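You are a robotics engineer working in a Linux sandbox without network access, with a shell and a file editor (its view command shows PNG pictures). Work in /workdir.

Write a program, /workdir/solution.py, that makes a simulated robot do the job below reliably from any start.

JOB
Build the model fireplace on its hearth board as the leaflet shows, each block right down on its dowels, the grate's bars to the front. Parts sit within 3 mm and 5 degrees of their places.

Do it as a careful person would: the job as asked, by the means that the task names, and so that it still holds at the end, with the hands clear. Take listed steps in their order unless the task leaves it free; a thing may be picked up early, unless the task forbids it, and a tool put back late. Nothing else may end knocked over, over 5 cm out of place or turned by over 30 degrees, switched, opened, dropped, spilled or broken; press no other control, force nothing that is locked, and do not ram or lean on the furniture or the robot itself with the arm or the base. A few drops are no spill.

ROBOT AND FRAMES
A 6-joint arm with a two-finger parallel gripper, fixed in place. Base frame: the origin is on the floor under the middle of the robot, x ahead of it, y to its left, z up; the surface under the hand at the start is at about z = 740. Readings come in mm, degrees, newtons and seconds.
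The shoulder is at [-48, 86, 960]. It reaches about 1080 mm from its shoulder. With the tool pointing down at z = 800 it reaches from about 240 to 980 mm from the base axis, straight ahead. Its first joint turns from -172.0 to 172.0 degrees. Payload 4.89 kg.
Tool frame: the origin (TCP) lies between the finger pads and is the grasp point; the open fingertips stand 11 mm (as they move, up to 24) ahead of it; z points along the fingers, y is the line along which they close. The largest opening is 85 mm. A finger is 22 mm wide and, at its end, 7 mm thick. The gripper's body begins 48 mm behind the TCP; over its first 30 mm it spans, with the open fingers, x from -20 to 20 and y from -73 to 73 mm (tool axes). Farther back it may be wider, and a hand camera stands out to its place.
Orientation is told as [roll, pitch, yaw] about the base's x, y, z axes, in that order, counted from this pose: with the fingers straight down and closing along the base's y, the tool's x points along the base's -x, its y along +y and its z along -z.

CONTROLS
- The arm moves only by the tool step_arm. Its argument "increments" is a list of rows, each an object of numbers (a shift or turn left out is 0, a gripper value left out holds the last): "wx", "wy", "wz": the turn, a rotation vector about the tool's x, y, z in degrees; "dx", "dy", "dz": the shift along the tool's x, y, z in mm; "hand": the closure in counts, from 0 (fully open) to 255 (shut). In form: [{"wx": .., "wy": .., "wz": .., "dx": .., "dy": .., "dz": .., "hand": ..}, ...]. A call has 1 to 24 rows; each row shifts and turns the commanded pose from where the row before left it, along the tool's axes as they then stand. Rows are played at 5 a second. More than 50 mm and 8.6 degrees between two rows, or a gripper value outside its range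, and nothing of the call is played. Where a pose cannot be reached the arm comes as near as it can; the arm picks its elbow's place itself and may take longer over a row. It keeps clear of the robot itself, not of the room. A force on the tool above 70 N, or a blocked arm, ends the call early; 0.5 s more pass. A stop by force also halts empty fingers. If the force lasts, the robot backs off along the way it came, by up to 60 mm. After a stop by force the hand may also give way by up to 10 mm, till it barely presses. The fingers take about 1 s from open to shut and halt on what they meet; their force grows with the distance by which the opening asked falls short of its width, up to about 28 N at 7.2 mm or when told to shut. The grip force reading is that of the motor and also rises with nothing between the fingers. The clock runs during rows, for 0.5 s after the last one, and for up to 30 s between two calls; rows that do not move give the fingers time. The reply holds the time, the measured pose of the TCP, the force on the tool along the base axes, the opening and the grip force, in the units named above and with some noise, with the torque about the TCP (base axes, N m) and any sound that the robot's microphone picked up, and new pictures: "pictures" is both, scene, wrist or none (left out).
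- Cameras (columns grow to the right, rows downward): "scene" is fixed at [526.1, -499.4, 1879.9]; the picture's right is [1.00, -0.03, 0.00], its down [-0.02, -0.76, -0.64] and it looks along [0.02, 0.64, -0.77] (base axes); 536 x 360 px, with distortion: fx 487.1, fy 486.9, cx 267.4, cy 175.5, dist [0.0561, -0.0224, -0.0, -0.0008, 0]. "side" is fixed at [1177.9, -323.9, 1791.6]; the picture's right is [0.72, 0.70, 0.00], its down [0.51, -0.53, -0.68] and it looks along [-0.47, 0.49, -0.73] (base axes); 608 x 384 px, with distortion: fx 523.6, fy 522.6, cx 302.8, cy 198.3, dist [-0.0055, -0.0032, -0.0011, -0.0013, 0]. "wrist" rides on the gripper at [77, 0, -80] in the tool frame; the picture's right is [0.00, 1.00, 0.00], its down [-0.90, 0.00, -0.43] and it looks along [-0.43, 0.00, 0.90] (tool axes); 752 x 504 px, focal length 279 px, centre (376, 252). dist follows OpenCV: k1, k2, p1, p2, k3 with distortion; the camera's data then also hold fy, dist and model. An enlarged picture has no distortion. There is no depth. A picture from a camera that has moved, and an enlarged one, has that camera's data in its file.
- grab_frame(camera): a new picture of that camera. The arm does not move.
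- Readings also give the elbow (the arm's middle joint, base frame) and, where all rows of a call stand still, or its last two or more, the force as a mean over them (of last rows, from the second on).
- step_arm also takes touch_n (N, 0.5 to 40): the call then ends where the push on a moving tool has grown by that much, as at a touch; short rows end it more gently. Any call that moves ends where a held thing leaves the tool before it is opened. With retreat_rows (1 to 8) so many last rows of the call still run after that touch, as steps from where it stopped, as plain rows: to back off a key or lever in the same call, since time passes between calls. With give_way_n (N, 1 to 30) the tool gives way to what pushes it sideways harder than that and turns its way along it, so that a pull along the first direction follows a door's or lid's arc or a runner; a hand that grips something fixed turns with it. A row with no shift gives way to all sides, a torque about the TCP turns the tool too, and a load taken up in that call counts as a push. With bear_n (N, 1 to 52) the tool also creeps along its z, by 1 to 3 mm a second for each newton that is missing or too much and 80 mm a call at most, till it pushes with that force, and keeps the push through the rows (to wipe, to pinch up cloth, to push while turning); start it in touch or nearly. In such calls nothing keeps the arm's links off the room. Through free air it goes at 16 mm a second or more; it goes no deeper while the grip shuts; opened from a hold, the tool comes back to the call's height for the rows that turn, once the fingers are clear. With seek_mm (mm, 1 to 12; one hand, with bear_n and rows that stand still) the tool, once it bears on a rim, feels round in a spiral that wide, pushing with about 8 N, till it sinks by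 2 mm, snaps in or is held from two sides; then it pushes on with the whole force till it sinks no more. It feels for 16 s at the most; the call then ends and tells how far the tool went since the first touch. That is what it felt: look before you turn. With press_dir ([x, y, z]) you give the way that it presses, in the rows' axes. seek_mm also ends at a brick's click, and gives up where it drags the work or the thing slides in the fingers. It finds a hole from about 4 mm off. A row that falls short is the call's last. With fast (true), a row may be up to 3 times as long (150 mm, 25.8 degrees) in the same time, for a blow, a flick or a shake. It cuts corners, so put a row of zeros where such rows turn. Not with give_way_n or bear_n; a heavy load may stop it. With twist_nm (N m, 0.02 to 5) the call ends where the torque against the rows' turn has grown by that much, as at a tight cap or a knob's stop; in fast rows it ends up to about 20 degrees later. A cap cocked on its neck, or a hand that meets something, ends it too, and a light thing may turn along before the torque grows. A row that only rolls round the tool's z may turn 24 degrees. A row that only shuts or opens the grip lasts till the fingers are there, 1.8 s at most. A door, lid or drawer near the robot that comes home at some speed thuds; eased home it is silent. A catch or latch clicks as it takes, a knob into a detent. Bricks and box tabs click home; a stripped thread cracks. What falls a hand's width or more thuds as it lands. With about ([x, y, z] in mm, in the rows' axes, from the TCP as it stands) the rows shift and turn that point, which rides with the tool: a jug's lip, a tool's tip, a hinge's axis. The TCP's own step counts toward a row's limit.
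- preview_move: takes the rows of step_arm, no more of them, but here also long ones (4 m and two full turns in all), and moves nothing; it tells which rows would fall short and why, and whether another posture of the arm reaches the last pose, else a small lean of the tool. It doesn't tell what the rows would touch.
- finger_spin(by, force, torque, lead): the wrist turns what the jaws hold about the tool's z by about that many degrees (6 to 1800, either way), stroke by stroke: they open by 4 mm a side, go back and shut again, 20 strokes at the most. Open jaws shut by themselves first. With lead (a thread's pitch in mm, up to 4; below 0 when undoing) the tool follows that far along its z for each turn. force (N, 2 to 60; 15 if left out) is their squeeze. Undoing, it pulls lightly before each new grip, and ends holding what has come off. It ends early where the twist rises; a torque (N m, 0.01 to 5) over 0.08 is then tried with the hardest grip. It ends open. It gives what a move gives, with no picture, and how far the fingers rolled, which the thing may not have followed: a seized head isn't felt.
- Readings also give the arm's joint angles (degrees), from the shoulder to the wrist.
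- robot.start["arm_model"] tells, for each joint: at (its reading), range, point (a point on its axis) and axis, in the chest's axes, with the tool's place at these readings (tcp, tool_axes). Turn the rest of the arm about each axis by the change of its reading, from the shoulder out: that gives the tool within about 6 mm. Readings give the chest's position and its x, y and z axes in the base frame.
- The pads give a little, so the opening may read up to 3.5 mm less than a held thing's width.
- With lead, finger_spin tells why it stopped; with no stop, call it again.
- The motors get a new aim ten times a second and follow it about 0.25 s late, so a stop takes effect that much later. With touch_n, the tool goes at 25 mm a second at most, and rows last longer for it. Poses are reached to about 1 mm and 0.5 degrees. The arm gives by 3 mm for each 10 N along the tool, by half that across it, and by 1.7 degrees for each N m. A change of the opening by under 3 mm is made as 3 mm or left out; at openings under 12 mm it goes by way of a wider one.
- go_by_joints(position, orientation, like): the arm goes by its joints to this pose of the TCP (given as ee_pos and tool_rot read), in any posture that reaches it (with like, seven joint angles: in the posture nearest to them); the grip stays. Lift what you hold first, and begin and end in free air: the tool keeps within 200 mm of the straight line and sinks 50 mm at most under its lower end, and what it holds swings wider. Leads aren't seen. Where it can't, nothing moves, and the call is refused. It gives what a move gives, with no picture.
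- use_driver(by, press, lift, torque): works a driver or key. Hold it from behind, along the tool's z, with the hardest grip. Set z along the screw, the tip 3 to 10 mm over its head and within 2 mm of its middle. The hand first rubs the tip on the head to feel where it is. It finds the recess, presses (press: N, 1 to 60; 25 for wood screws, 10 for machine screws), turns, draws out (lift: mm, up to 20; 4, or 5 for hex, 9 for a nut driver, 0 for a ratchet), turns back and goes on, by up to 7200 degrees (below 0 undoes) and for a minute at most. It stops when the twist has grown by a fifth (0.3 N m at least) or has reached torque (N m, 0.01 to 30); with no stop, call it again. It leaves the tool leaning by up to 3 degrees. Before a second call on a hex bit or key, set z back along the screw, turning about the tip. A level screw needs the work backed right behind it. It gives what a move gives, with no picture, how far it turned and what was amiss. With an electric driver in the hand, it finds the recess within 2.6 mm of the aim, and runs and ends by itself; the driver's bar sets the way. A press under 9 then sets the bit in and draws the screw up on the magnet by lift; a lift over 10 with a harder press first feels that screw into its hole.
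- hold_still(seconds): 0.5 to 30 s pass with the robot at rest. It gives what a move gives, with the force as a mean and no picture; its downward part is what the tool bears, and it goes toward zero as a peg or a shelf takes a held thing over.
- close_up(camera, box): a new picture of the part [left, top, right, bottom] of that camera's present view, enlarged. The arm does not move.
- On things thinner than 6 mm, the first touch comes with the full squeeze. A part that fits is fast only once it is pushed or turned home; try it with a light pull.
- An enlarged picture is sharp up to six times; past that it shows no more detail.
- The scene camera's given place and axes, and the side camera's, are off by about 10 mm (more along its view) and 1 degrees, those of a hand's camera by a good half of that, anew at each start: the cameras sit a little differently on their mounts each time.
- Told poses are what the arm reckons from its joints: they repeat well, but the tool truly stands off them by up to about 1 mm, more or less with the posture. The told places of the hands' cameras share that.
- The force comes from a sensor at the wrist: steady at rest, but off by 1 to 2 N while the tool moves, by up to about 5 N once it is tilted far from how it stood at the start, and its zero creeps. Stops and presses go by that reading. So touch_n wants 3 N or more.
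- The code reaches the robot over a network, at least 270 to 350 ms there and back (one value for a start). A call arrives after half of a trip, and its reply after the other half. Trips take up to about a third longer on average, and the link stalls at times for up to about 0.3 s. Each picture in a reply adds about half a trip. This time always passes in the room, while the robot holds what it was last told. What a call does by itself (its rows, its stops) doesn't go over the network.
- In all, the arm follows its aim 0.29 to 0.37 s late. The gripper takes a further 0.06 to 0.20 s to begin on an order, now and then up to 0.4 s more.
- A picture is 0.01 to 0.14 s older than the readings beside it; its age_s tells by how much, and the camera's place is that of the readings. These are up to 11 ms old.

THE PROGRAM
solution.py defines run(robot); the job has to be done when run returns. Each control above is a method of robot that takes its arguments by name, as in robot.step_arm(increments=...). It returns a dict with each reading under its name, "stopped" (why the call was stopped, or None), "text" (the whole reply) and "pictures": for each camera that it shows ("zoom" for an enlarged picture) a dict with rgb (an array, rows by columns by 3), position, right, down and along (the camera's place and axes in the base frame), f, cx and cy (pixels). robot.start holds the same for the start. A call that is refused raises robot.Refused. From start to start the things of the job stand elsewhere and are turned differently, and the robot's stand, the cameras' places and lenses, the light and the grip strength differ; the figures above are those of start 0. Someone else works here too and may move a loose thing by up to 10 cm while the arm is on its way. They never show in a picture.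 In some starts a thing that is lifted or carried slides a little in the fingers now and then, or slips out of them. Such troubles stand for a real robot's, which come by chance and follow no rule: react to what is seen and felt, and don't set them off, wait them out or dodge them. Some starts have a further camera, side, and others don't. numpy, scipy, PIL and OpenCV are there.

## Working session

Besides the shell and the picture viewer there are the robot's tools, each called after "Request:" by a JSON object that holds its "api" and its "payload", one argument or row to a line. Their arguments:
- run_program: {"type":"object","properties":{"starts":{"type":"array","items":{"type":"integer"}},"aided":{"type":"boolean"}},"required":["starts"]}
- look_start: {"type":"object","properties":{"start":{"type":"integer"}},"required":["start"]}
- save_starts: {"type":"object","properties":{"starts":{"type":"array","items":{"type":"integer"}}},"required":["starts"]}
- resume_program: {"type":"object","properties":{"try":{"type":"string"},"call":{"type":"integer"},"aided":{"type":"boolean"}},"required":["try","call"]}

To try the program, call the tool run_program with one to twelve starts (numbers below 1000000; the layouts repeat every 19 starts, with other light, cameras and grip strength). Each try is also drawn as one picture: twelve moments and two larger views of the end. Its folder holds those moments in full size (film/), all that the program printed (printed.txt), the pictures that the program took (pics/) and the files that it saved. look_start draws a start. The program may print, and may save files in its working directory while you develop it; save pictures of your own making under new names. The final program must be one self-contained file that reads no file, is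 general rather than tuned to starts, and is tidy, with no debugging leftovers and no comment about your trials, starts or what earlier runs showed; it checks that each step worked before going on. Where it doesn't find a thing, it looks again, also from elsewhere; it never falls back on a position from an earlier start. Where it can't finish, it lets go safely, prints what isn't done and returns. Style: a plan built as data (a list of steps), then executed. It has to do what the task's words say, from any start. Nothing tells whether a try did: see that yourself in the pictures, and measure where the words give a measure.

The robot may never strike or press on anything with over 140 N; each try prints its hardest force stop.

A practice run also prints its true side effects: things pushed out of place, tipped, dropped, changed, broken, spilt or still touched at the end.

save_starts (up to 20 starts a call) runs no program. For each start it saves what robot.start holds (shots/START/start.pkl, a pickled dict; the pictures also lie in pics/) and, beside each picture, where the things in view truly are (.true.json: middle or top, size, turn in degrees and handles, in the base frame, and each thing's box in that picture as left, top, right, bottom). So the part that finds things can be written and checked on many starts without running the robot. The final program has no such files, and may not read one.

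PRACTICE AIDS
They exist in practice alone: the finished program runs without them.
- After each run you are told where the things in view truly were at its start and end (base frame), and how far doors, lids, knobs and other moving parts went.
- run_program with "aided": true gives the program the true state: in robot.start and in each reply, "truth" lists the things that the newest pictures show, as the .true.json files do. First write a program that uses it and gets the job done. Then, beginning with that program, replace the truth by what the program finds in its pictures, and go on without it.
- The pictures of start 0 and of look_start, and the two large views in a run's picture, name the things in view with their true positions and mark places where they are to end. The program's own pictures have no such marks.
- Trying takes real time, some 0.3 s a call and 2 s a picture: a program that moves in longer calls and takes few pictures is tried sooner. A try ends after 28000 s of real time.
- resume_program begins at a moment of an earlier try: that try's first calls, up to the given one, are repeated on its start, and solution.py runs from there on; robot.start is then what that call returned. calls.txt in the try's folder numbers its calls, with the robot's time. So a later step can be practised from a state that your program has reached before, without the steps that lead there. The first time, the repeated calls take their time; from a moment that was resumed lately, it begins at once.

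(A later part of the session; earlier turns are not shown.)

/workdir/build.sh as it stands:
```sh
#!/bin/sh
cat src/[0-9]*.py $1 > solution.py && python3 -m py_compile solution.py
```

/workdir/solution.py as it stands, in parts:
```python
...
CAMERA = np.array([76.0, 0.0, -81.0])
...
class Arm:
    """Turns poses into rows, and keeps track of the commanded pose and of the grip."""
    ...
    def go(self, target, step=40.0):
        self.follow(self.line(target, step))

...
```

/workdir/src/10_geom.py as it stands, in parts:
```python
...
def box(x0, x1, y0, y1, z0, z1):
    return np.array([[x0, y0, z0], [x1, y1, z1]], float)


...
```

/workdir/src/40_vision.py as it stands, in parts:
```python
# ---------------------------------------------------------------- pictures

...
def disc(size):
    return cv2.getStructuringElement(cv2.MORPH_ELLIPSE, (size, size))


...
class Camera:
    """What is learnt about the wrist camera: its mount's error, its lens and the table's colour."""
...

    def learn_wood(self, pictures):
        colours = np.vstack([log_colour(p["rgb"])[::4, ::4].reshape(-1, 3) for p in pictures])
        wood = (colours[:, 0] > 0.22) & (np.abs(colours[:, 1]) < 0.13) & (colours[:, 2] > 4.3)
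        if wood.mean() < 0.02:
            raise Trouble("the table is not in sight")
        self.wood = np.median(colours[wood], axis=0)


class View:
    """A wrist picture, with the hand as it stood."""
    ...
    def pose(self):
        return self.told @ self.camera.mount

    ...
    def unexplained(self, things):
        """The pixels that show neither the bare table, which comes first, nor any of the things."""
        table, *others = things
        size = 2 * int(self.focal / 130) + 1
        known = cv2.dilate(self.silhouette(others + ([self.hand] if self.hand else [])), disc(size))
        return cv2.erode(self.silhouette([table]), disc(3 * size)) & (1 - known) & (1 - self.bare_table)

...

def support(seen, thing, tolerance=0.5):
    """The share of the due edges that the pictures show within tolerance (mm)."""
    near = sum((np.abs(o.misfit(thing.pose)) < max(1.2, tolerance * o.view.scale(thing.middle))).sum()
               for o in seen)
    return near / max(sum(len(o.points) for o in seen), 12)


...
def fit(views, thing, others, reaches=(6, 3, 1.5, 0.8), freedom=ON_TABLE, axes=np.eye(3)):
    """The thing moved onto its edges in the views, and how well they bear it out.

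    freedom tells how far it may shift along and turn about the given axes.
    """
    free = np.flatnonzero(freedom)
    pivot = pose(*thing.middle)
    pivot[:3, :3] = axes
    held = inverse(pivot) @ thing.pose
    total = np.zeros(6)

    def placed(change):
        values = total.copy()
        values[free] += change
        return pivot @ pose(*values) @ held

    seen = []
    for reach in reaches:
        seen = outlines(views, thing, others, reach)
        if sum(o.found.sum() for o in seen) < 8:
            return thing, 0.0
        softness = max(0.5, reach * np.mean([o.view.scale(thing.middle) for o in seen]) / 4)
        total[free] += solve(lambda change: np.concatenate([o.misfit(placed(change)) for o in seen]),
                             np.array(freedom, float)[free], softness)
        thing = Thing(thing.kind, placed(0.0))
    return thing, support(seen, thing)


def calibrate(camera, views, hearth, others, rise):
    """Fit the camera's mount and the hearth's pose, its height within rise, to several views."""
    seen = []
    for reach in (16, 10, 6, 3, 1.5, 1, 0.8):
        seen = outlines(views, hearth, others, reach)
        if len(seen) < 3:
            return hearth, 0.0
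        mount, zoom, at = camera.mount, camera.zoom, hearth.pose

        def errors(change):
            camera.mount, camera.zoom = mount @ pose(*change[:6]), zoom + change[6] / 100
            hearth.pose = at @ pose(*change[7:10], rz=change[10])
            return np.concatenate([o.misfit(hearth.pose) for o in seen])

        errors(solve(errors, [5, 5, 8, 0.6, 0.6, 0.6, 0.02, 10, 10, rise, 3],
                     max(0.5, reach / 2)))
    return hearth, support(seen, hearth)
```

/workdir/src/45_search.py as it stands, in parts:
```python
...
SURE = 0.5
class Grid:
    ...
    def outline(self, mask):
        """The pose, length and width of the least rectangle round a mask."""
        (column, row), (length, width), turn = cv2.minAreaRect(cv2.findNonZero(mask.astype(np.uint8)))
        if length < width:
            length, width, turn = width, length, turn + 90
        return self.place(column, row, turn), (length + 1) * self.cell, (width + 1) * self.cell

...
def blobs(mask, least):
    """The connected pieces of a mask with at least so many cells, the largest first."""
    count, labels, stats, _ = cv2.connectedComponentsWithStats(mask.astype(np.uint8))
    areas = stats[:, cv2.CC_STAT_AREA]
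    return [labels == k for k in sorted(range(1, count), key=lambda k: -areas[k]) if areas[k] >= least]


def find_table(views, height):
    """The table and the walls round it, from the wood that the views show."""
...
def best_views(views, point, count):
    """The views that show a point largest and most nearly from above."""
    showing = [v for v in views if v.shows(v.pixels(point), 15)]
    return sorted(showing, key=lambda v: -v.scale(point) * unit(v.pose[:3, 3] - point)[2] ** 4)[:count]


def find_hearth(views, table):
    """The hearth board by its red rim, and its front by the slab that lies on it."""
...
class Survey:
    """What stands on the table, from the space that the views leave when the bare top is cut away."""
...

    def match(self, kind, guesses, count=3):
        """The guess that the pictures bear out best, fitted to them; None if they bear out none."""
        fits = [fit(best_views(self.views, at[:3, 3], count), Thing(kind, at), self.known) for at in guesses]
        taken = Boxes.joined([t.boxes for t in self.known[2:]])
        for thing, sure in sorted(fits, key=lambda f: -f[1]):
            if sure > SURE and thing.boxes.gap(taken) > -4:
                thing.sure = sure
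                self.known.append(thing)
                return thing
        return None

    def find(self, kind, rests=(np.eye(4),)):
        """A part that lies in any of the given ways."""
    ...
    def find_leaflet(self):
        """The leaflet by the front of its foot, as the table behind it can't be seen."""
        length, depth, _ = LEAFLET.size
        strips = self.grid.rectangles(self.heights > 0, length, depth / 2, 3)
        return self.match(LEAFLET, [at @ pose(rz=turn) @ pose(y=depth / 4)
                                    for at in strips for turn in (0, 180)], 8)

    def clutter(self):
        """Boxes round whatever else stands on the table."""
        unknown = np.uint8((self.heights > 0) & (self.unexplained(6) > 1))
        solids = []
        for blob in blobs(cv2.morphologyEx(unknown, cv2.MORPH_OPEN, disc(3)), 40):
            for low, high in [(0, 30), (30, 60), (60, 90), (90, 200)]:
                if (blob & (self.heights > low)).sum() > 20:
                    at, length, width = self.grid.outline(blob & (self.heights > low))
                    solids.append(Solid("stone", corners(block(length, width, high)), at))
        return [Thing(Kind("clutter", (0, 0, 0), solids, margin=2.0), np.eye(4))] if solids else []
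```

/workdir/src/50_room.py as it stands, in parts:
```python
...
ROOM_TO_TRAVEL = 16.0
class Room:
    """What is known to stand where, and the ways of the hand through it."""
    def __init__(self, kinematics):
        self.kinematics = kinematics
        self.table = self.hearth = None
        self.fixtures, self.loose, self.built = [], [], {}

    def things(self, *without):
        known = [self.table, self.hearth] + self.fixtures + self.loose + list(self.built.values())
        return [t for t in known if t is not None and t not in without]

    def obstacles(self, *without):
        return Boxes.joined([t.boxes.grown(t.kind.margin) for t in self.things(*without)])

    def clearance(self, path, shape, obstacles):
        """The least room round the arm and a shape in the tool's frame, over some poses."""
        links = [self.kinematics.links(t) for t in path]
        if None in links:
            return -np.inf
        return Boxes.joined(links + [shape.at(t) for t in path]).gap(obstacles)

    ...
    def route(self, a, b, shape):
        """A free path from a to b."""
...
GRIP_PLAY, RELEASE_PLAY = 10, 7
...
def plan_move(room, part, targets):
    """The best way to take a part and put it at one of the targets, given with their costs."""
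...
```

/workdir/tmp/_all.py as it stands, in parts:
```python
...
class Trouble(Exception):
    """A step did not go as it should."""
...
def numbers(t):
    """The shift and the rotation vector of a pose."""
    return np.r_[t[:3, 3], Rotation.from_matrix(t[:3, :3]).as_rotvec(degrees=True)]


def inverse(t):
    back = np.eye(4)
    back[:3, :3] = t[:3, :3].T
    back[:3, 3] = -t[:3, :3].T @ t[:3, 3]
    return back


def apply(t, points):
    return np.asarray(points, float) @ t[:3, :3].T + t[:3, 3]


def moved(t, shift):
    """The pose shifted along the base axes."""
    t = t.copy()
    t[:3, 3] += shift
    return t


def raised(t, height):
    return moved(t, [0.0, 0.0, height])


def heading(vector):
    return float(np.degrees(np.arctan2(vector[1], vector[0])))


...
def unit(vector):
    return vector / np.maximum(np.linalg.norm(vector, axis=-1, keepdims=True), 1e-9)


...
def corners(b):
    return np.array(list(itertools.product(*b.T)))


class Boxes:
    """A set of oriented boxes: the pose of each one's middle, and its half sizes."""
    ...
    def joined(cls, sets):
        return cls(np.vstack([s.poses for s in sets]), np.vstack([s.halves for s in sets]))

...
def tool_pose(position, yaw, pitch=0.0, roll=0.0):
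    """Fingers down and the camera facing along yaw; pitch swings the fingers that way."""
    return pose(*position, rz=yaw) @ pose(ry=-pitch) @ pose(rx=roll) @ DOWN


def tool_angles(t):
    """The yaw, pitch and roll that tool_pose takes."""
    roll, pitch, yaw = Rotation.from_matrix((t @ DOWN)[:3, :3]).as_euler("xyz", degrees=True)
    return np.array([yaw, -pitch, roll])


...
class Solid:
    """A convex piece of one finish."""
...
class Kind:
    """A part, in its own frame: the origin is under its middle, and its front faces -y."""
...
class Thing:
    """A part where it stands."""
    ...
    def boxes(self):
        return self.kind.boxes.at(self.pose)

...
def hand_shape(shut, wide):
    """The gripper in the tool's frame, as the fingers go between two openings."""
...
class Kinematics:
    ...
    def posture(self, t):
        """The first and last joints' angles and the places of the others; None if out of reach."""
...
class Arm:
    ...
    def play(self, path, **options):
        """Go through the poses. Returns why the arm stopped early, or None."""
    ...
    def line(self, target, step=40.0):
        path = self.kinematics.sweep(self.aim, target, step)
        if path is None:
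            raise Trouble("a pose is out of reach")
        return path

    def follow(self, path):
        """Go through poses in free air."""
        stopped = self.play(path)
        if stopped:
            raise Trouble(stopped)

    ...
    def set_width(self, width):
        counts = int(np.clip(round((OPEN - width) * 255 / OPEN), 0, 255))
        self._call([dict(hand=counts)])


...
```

View /workdir/tmp/a.png

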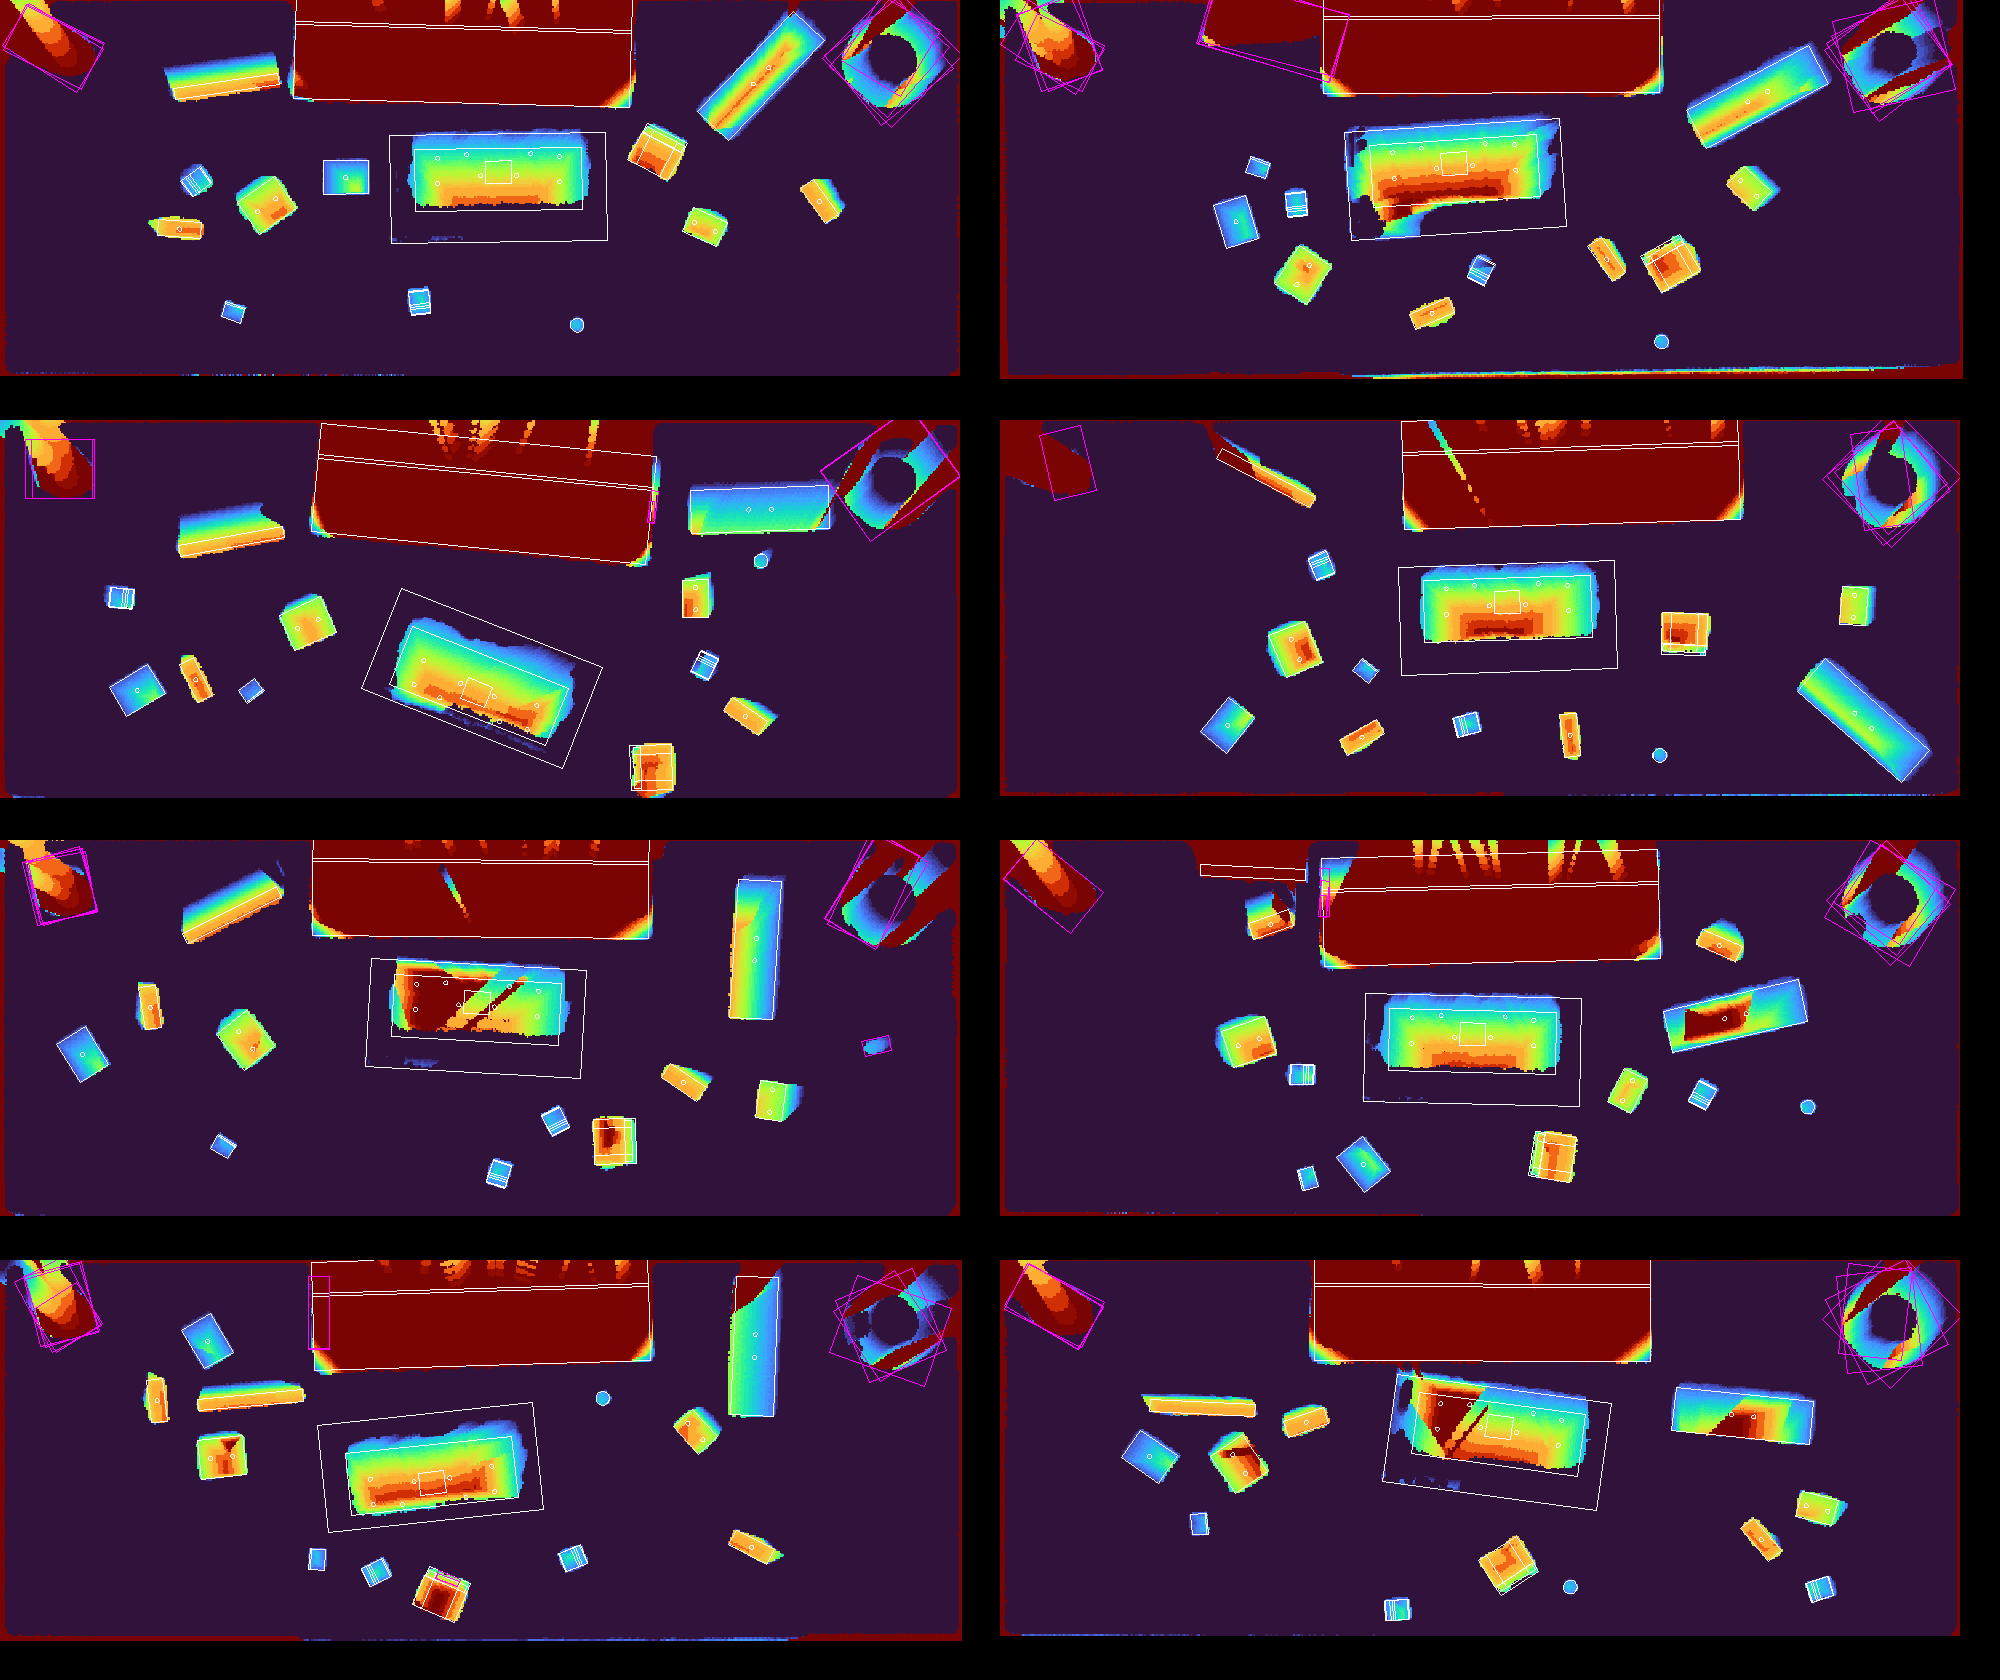

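```bash
cd /workdir && python3 - <<'E'
s=open('/workdir/src/40_vision.py').read()
s=s.replace('''def support(seen, thing, tolerance=0.5):''','''def support(seen, thing, tolerance):''')
s=s.replace('''    return thing, support(seen, thing)
''','''    return thing, support(seen, thing, 0.6 * reaches[-1])
''').replace('return hearth, support(seen, hearth)','return hearth, support(seen, hearth, 0.5)')
s=s.replace('''    def learn_wood(self, pictures):''','''    def learn_wood(self, pictures):''')
open('/workdir/src/40_vision.py','w').write(s)
s=open('/workdir/src/45_search.py').read()
s=s.replace('''    def match(self, kind, guesses, count=3):''','''    def match(self, kind, guesses, count=3, reaches=(6, 3, 1.5, 1)):''')
s=s.replace('''        fits = [fit(best_views(self.views, at[:3, 3], count), Thing(kind, at), self.known) for at in guesses]''','''        fits = [fit(best_views(self.views, at[:3, 3], count), Thing(kind, at), self.known, reaches)
                for at in guesses]''')
s=s.replace('for turn in (0, 180)], 8)','for turn in (0, 180)], 8, (14, 8, 4))')
s=s.replace('''    def clutter(self):
        """Boxes round whatever else stands on the table."""
        unknown = np.uint8((self.heights > 0) & (self.unexplained(6) > 1))
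        solids = []
        for blob in blobs(cv2.morphologyEx(unknown, cv2.MORPH_OPEN, disc(3)), 40):
''','''    def leftovers(self):
        unknown = np.uint8((self.heights > 0) & (self.unexplained(6) > 1))
        return blobs(cv2.morphologyEx(unknown, cv2.MORPH_OPEN, disc(5)), 30)

    def clutter(self):
        """Boxes round whatever else stands on the table."""
        solids = []
        for blob in self.leftovers():
''')
open('/workdir/src/45_search.py','w').write(s)
s=open('/workdir/src/50_room.py').read()
s=s.replace("self.fixtures, self.loose, self.built = [], [], {}","self.walls = None\n        self.fixtures, self.loose = [], []")
s=s.replace("known = [self.table, self.hearth] + self.fixtures + self.loose + list(self.built.values())","known = [self.table, self.walls, self.hearth] + self.fixtures + self.loose")
open('/workdir/src/50_room.py','w').write(s)
E
cat > src/60_scout.py <<'E'
# ---------------------------------------------------------------- looking round

TABLE_TOP = 740.0
OVERHEAD = 345.0
BIG_FIRST = [PANEL, BREAST, PIER, WIDE, SLIM, LINTEL, COPING, RACK, GRATE, POT]


class Scout:
    """Moves the hand through free air, takes pictures, and keeps the room up to date."""

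    def __init__(self, robot):
        self.robot, self.arm, self.camera = robot, Arm(robot), Camera()
        self.room = Room(self.arm.kinematics)
        self.frame = np.array(robot.start["pictures"]["wrist"]["rgb"].shape[1::-1])
        self.lens = self.rig = None

    def hand(self):
        return hand_shape(round(self.arm.width), round(self.arm.width))

    def travel(self, target, load=None):
        shape = Boxes.joined([self.hand().boxes] + ([load] if load else []))
        self.arm.follow(self.room.route(self.arm.aim, target, shape))

    def picture(self, middle=(0.5, 0.5), share=1.0):
        size = self.frame * np.clip(share, 0.2, 1)
        corner = np.clip(self.frame * middle - size / 2, 0, self.frame - size)
        part = [int(v) for v in np.r_[corner, corner + size]]
        return self.robot.close_up(camera="wrist", box=part)["pictures"]["zoom"]

    def look(self, points=None):
        """A view of the given points, or else of all that lies before the fingers."""
        middle, share = (0.5, 0.0), 2 / 3
        if points is not None:
            self.lens.told = self.arm.at @ self.rig
            pixels = np.clip(self.lens.pixels(points) / self.frame, 0, 1)
            middle, share = (pixels.min(0) + pixels.max(0)) / 2, np.ptp(pixels, axis=0).max() + 0.1
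        return View(self.camera, self.picture(middle, share), Thing(self.hand(), self.arm.at))

    def visit(self, poses):
        """Go to the first of the poses that is free; False if none is."""
        for at in poses:
            if self.room.clearance([at], self.hand().boxes, self.room.obstacles()) >= ROOM_TO_TRAVEL:
                self.travel(at)
                return True
        return False

    def facing(self, point, yaw, pitch=0, roll=0, distance=220):
        """Poses from which the camera faces a point, nearest first; yaw counts from the table's back."""
        slant = tool_pose((0, 0, 0), heading(self.room.table.pose[:, 1]) + yaw, pitch, roll)
        return [moved(slant, point - apply(slant, CAMERA + np.array([-0.2, 0, 0.98]) * (distance + more)))
                for more in (0, 30, 60, 100, 150)]

    def overview(self):
        """Pictures from high up, in a fan before the robot."""
        pictures = []
        self.arm.go(raised(self.arm.aim, TABLE_TOP + OVERHEAD + 15 - self.arm.aim[2, 3]))
        bearings = (0, 30, 60) if heading(self.arm.aim[:, 3]) < 30 else (60, 30, 0)
        for bearing in bearings:
            place = apply(pose(rz=bearing), [560, 0, TABLE_TOP + OVERHEAD + 15])
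            self.arm.go(tool_pose(place, bearing))
            pictures.append((self.picture(), self.arm.at))
        self.camera.learn_wood([p for p, _ in pictures])
        views = [View(self.camera, p, Thing(self.hand(), at)) for p, at in pictures]
        self.lens, self.rig = copy.copy(views[-1]), inverse(self.arm.at) @ views[-1].told
        return views

    def scan(self):
        """Views from high up, all along the table."""
        table, views = self.room.table, []
        stations = [(-0.27, 0.2, 1), (-0.15, -0.1, 1), (0, 0, 1), (0, 0, -1),
                    (0.14, -0.1, -1), (0.27, 0.2, -1), (0.38, 0, -1)]
        for along, back, side in stations:
            at = table.pose @ tool_pose([along * table.kind.size[0], back * table.kind.size[1], OVERHEAD],
                                        90 + 90 * side)
            inward = -unit(at[:3, 3] * [1, 1, 0])
            poses = [moved(at, inward * pull) for pull in range(0, 300, 15)]
            if self.visit(t for t in poses if self.arm.kinematics.posture(moved(t, -12 * inward))):
                views.append(self.look())
        return views

    def inspect(self, point):
        """Close views of a point from two sides."""
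        views = []
        for yaws in [(60, 90, 30, 0), (-60, -90, -30, 0)]:
            poses = (t for pitch in (0, 15, 30, 45) for yaw in yaws for t in self.facing(point, yaw, pitch))
            if self.visit(poses):
                views.append(self.look(point + corners(box(-80, 80, -80, 80, 0, 60))))
        return views

    def settle_in(self):
        """Find the table and the hearth, and calibrate the camera on the hearth."""
        room = self.room
        wide = self.overview()
        room.table, room.walls = find_table(wide, TABLE_TOP)
        views = self.scan()
        guess = find_hearth(wide + views, room.table)
        if guess is None:
            raise Trouble("the hearth board is not in sight")
        room.hearth, _ = calibrate(self.camera, wide + views, guess, [room.table], 1e-3)
        room.table, room.walls = find_table(views, TABLE_TOP)
        self.take_stock(wide + views, [])
        close = []
        for yaw, pitch, roll in [(0, 0, -20), (-80, 0, 0), (0, 22, 0), (0, -10, 0), (80, 0, 0), (0, 0, 20)]:
            if self.visit(self.facing(raised(room.hearth.pose, SLAB_TOP)[:3, 3], yaw, pitch, roll)):
                close.append(self.look())
        room.hearth, sure = calibrate(self.camera, wide + views + close, room.hearth, [room.table], 3)
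        if sure < SURE or len(close) < 3:
            raise Trouble("the camera could not be calibrated")
        room.table, room.walls = find_table(views, room.hearth.pose[2, 3])
        return wide + views

    def take_stock(self, views, kinds):
        """Find the leaflet and the given parts, looking closer at whatever is left over."""
        room = self.room
        for last in (False, True):
            survey = Survey(views, [room.table, room.walls, room.hearth])
            leaflet = survey.find_leaflet()
            found = [survey.find(kind) for kind in sorted(kinds, key=BIG_FIRST.index)]
            room.loose = [part for part in found if part]
            room.fixtures = ([leaflet] if leaflet else []) + survey.clutter()
            if last or all(found):
                return
            for blob in survey.leftovers():
                views = views + self.inspect(survey.grid.outline(blob)[0][:3, 3])
E
cat > src/70_build.py <<'E'
# ---------------------------------------------------------------- building

def note(*_):
    pass


class Builder(Scout):
    """Carries out the plan, one part at a time."""

    def __init__(self, robot):
        super().__init__(robot)
        self.done = []

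    def targets(self, step):
        place = self.room.hearth.pose @ pose(*step.place)
        return [(0.0, place @ pose(rz=turn)) for turn in step.kind.turns]

    def choose(self, step):
        options = [(plan_move(self.room, part, self.targets(step)), part)
                   for part in self.room.loose if part.kind is step.kind]
        options = [o for o in options if o[0]]
        if not options:
            raise Trouble(f"the {step.name} can't be taken")
        return min(options, key=lambda o: o[0].grasp.cost)

    def lower(self, target, step, touch=4.0):
        """Go straight to a pose, stopping at a touch. Returns whether there was one."""
        return bool(self.arm.play(self.arm.line(target, step), touch_n=touch))

    def take(self, part, move):
        arm, room, grasp = self.arm, self.room, move.grasp
        arm.set_width(grasp.width + GRIP_PLAY)
        self.travel(raised(part.pose @ grasp.tool, move.lift))
        view = self.look(part.points)
        seen, sure = fit([view], part, room.things(part))
        note("pre", view, seen, sure, numbers(inverse(part.pose) @ seen.pose))
        if sure < SURE:
            raise Trouble(f"the {part.kind.name} is no longer where it was")
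        if len(part.kind.turns) > 2:
            seen.pose = moved(part.pose, seen.middle - part.middle)
        part.pose = seen.pose
        at = part.pose @ grasp.tool
        arm.go(raised(at, move.lift))
        if self.lower(at, 5):
            raise Trouble("the fingers met something")
        held = inverse(arm.at) @ part.pose
        arm.set_width(0)
        note("grip", None, None, arm.width - grasp.width, numbers(inverse(at) @ arm.at))
        if abs(arm.width - grasp.width) > 4:
            raise Trouble(f"the {part.kind.name} is not in the fingers")
        room.loose.remove(part)
        slip = numbers(held @ grasp.tool)
        held = pose(slip[0], 0, slip[2]) @ inverse(grasp.tool)
        arm.go(raised(at, move.lift), 15)
        return held

    def sight(self, kind, held):
        """The held part and the hearth as one picture shows them."""
        arm, room = self.arm, self.room
        part = Thing(kind, arm.at @ held)
        view = self.look(np.vstack([part.points, room.hearth.points]))
        hearth, sure = fit([view], room.hearth, room.things(room.hearth) + [part], (3, 1.5, 0.8))
        note("hearth", view, hearth, sure, numbers(inverse(room.hearth.pose) @ hearth.pose))
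        view = self.look(part.points)
        seen, sure = fit([view], part, room.things(), freedom=(5, 0.5, 5, 0, 5, 0), axes=arm.at[:3, :3])
        note("held", view, seen, sure, numbers(inverse(arm.at) @ seen.pose @ inverse(held)))
        return part, hearth

    def put(self, step, move, held):
        arm, room = self.arm, self.room
        place = inverse(room.hearth.pose) @ move.target
        self.travel(raised(move.target @ inverse(held), move.drop), step.kind.boxes.at(held))
        part, hearth = self.sight(step.kind, held)
        seat = hearth.pose @ place @ inverse(held)
        arm.go(raised(seat, move.drop))
        touched = self.lower(raised(seat, 10), 3)
        note("above", None, None, touched, numbers(inverse(raised(seat, 10)) @ arm.at))
        if not touched:
            touched = self.lower(raised(seat, -4), 1)
        note("seat", None, None, touched, np.r_[numbers(inverse(seat) @ arm.at), arm.reading["force"]])
        arm.set_width(move.grasp.width + RELEASE_PLAY)
        arm.go(raised(arm.at, move.drop), 15)
        part = Thing(step.kind, hearth.pose @ place)
        view = self.look(part.points)
        seen, sure = fit([view], part, room.things(), freedom=(5, 5, 5, 0, 0, 5))
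        note("placed", view, seen, sure, numbers(inverse(part.pose) @ seen.pose))
        solids = room.hearth.kind.solids + [Solid(s.finish, s.points, place) for s in step.kind.solids]
        room.hearth = Thing(Kind(HEARTH.name, HEARTH.size, solids), room.hearth.pose)

    def build(self, step):
        move, part = self.choose(step)
        note(step.name, None, None, move.grasp.cost, np.r_[tool_angles(move.grasp.tool), move.grasp.tool[:3, 3], move.lift, move.drop])
        self.put(step, move, self.take(part, move))
        self.done.append(step)


def run(robot):
    builder = Builder(robot)
    builder.take_stock(builder.settle_in(), [step.kind for step in PLAN])
    for step in PLAN:
        builder.build(step)
E
cat > tmp/hooks.py <<'E'

import pickle, time, traceback, io, sys
_log=open('log.txt','w'); _n=[0]
_View_init=View.__init__
def _vi(self,camera,picture,hand=None):
    _View_init(self,camera,picture,hand); self.picture=picture
View.__init__=_vi
def note(tag,view=None,thing=None,value=0,vec=()):
    _n[0]+=1
    print(f'{_n[0]:3d} c{_B.calls if _B else 0} {tag:10s} {float(value):.2f}',np.round(np.array(vec,float),2).tolist(),file=_log,flush=True)
    if view is not None:
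        pickle.dump(dict(picture=view.picture,hand=(round(_B.arm.width),_B.arm.at),kind=thing.kind.name,pose=thing.pose,mount=view.camera.mount,zoom=view.camera.zoom,wood=view.camera.wood,hearth=_B.room.hearth.pose,done=[s.name for s in _B.done],
            things=[(t.kind.name,t.pose,t.kind.size) for t in _B.room.things()]),open(f'n{_n[0]:03d}_{tag}.pkl','wb'))
_B=None
_bi=Builder.__init__
class _Count:
    def __init__(s,r): s.r=r
    def __getattr__(s,k):
        v=getattr(s.r,k)
        if k in('step_arm','close_up','grab_frame','hold_still'):
            def f(**kw):
                _B.calls+=1; out=v(**kw)
                if out.get('stopped'): print('    stop c%d:'%_B.calls,out['stopped'][:110],file=_log,flush=True)
                return out
            return f
        return v
def _binit(self,robot):
    global _B; _B=self; self.calls=0; _bi(self,_Count(robot))
Builder.__init__=_binit
_run=run
def run(robot):
    t0=time.time()
    try: _run(robot)
    except Exception: traceback.print_exc(file=_log); _log.flush(); print('EXC',sys.exc_info()[1])
    print('done',len(_B.done),'calls',_B.calls,'t',_B.arm.reading['time_s'],'real',round(time.time()-t0))
E
./build.sh tmp/hooks.py && echo ok
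```

```text
ok
```

Request:
{"api": "run_program", "payload": {
  "starts": [0],
  "aided": true
}}

```text
start 0: the program ran to its end; ended at 101 s after 43 calls; force stops 0; side effects: none; picture: runs/008_start0/film.png
truly, at the start (base frame, mm): hearth board middle [591.0, 389.0, 762.0], turned -44.0 degrees; log rack middle [330.0, 663.0, 751.0], turned 171.0 degrees; brick pier middle [273.0, 636.0, 782.0], turned 40.0 degrees; log rack middle [420.0, 360.0, 751.0], turned -128.0 degrees; brick pier middle [862.0, 95.0, 782.0], turned 170.0 degrees; fire grate middle [247.0, 515.0, 750.0], turned -63.0 degrees; chimney breast middle [763.0, 281.0, 779.0], turned 107.0 degrees; brick wall panel middle [440.0, 720.0, 779.0], turned -37.0 degrees; brick lintel middle [921.0, 257.0, 751.0], turned 1.0 degrees; wide chimney block middle [371.0, 580.0, 771.0], turned 170.0 degrees; slim chimney block middle [739.0, 173.0, 772.0], turned -69.0 degrees; chimney coping middle [465.0, 534.0, 749.0], turned -44.0 degrees; chimney pot middle [539.0, 200.0, 751.0], turned 52.0 degrees; leaflet middle [682.0, 543.0, 885.0], turned -47.0 degrees; door lever middle [-130.0, 609.0, 1021.0], turned to -0.0 degrees (shut 0.0, open 40.0)
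truly, at the end (base frame, mm): hearth board middle [591.0, 389.0, 762.0], turned -44.0 degrees; log rack middle [330.0, 663.0, 751.0], turned 171.0 degrees; brick pier middle [273.0, 636.0, 782.0], turned 40.0 degrees; log rack middle [420.0, 360.0, 751.0], turned -128.0 degrees; brick pier middle [862.0, 95.0, 782.0], turned 170.0 degrees; fire grate middle [399.0, 482.0, 750.0], turned -30.0 degrees; chimney breast middle [763.0, 281.0, 779.0], turned 107.0 degrees; brick wall panel middle [440.0, 720.0, 779.0], turned -37.0 degrees; brick lintel middle [921.0, 257.0, 751.0], turned 1.0 degrees; wide chimney block middle [371.0, 580.0, 771.0], turned 170.0 degrees; slim chimney block middle [739.0, 173.0, 772.0], turned -69.0 degrees; chimney coping middle [465.0, 534.0, 749.0], turned -44.0 degrees; chimney pot middle [539.0, 200.0, 751.0], turned 52.0 degrees; leaflet middle [682.0, 543.0, 885.0], turned -47.0 degrees
truly, parts that move: door lever turns from 0 (shut) to 40 (open) degrees: -0 at the start, -0 to -0 on the way, -0 at the end
EXC stopped in row 8: the held thing left the tool; the commanded pose is now the measured one
done 0 calls 43 t 100.7 real 68
```

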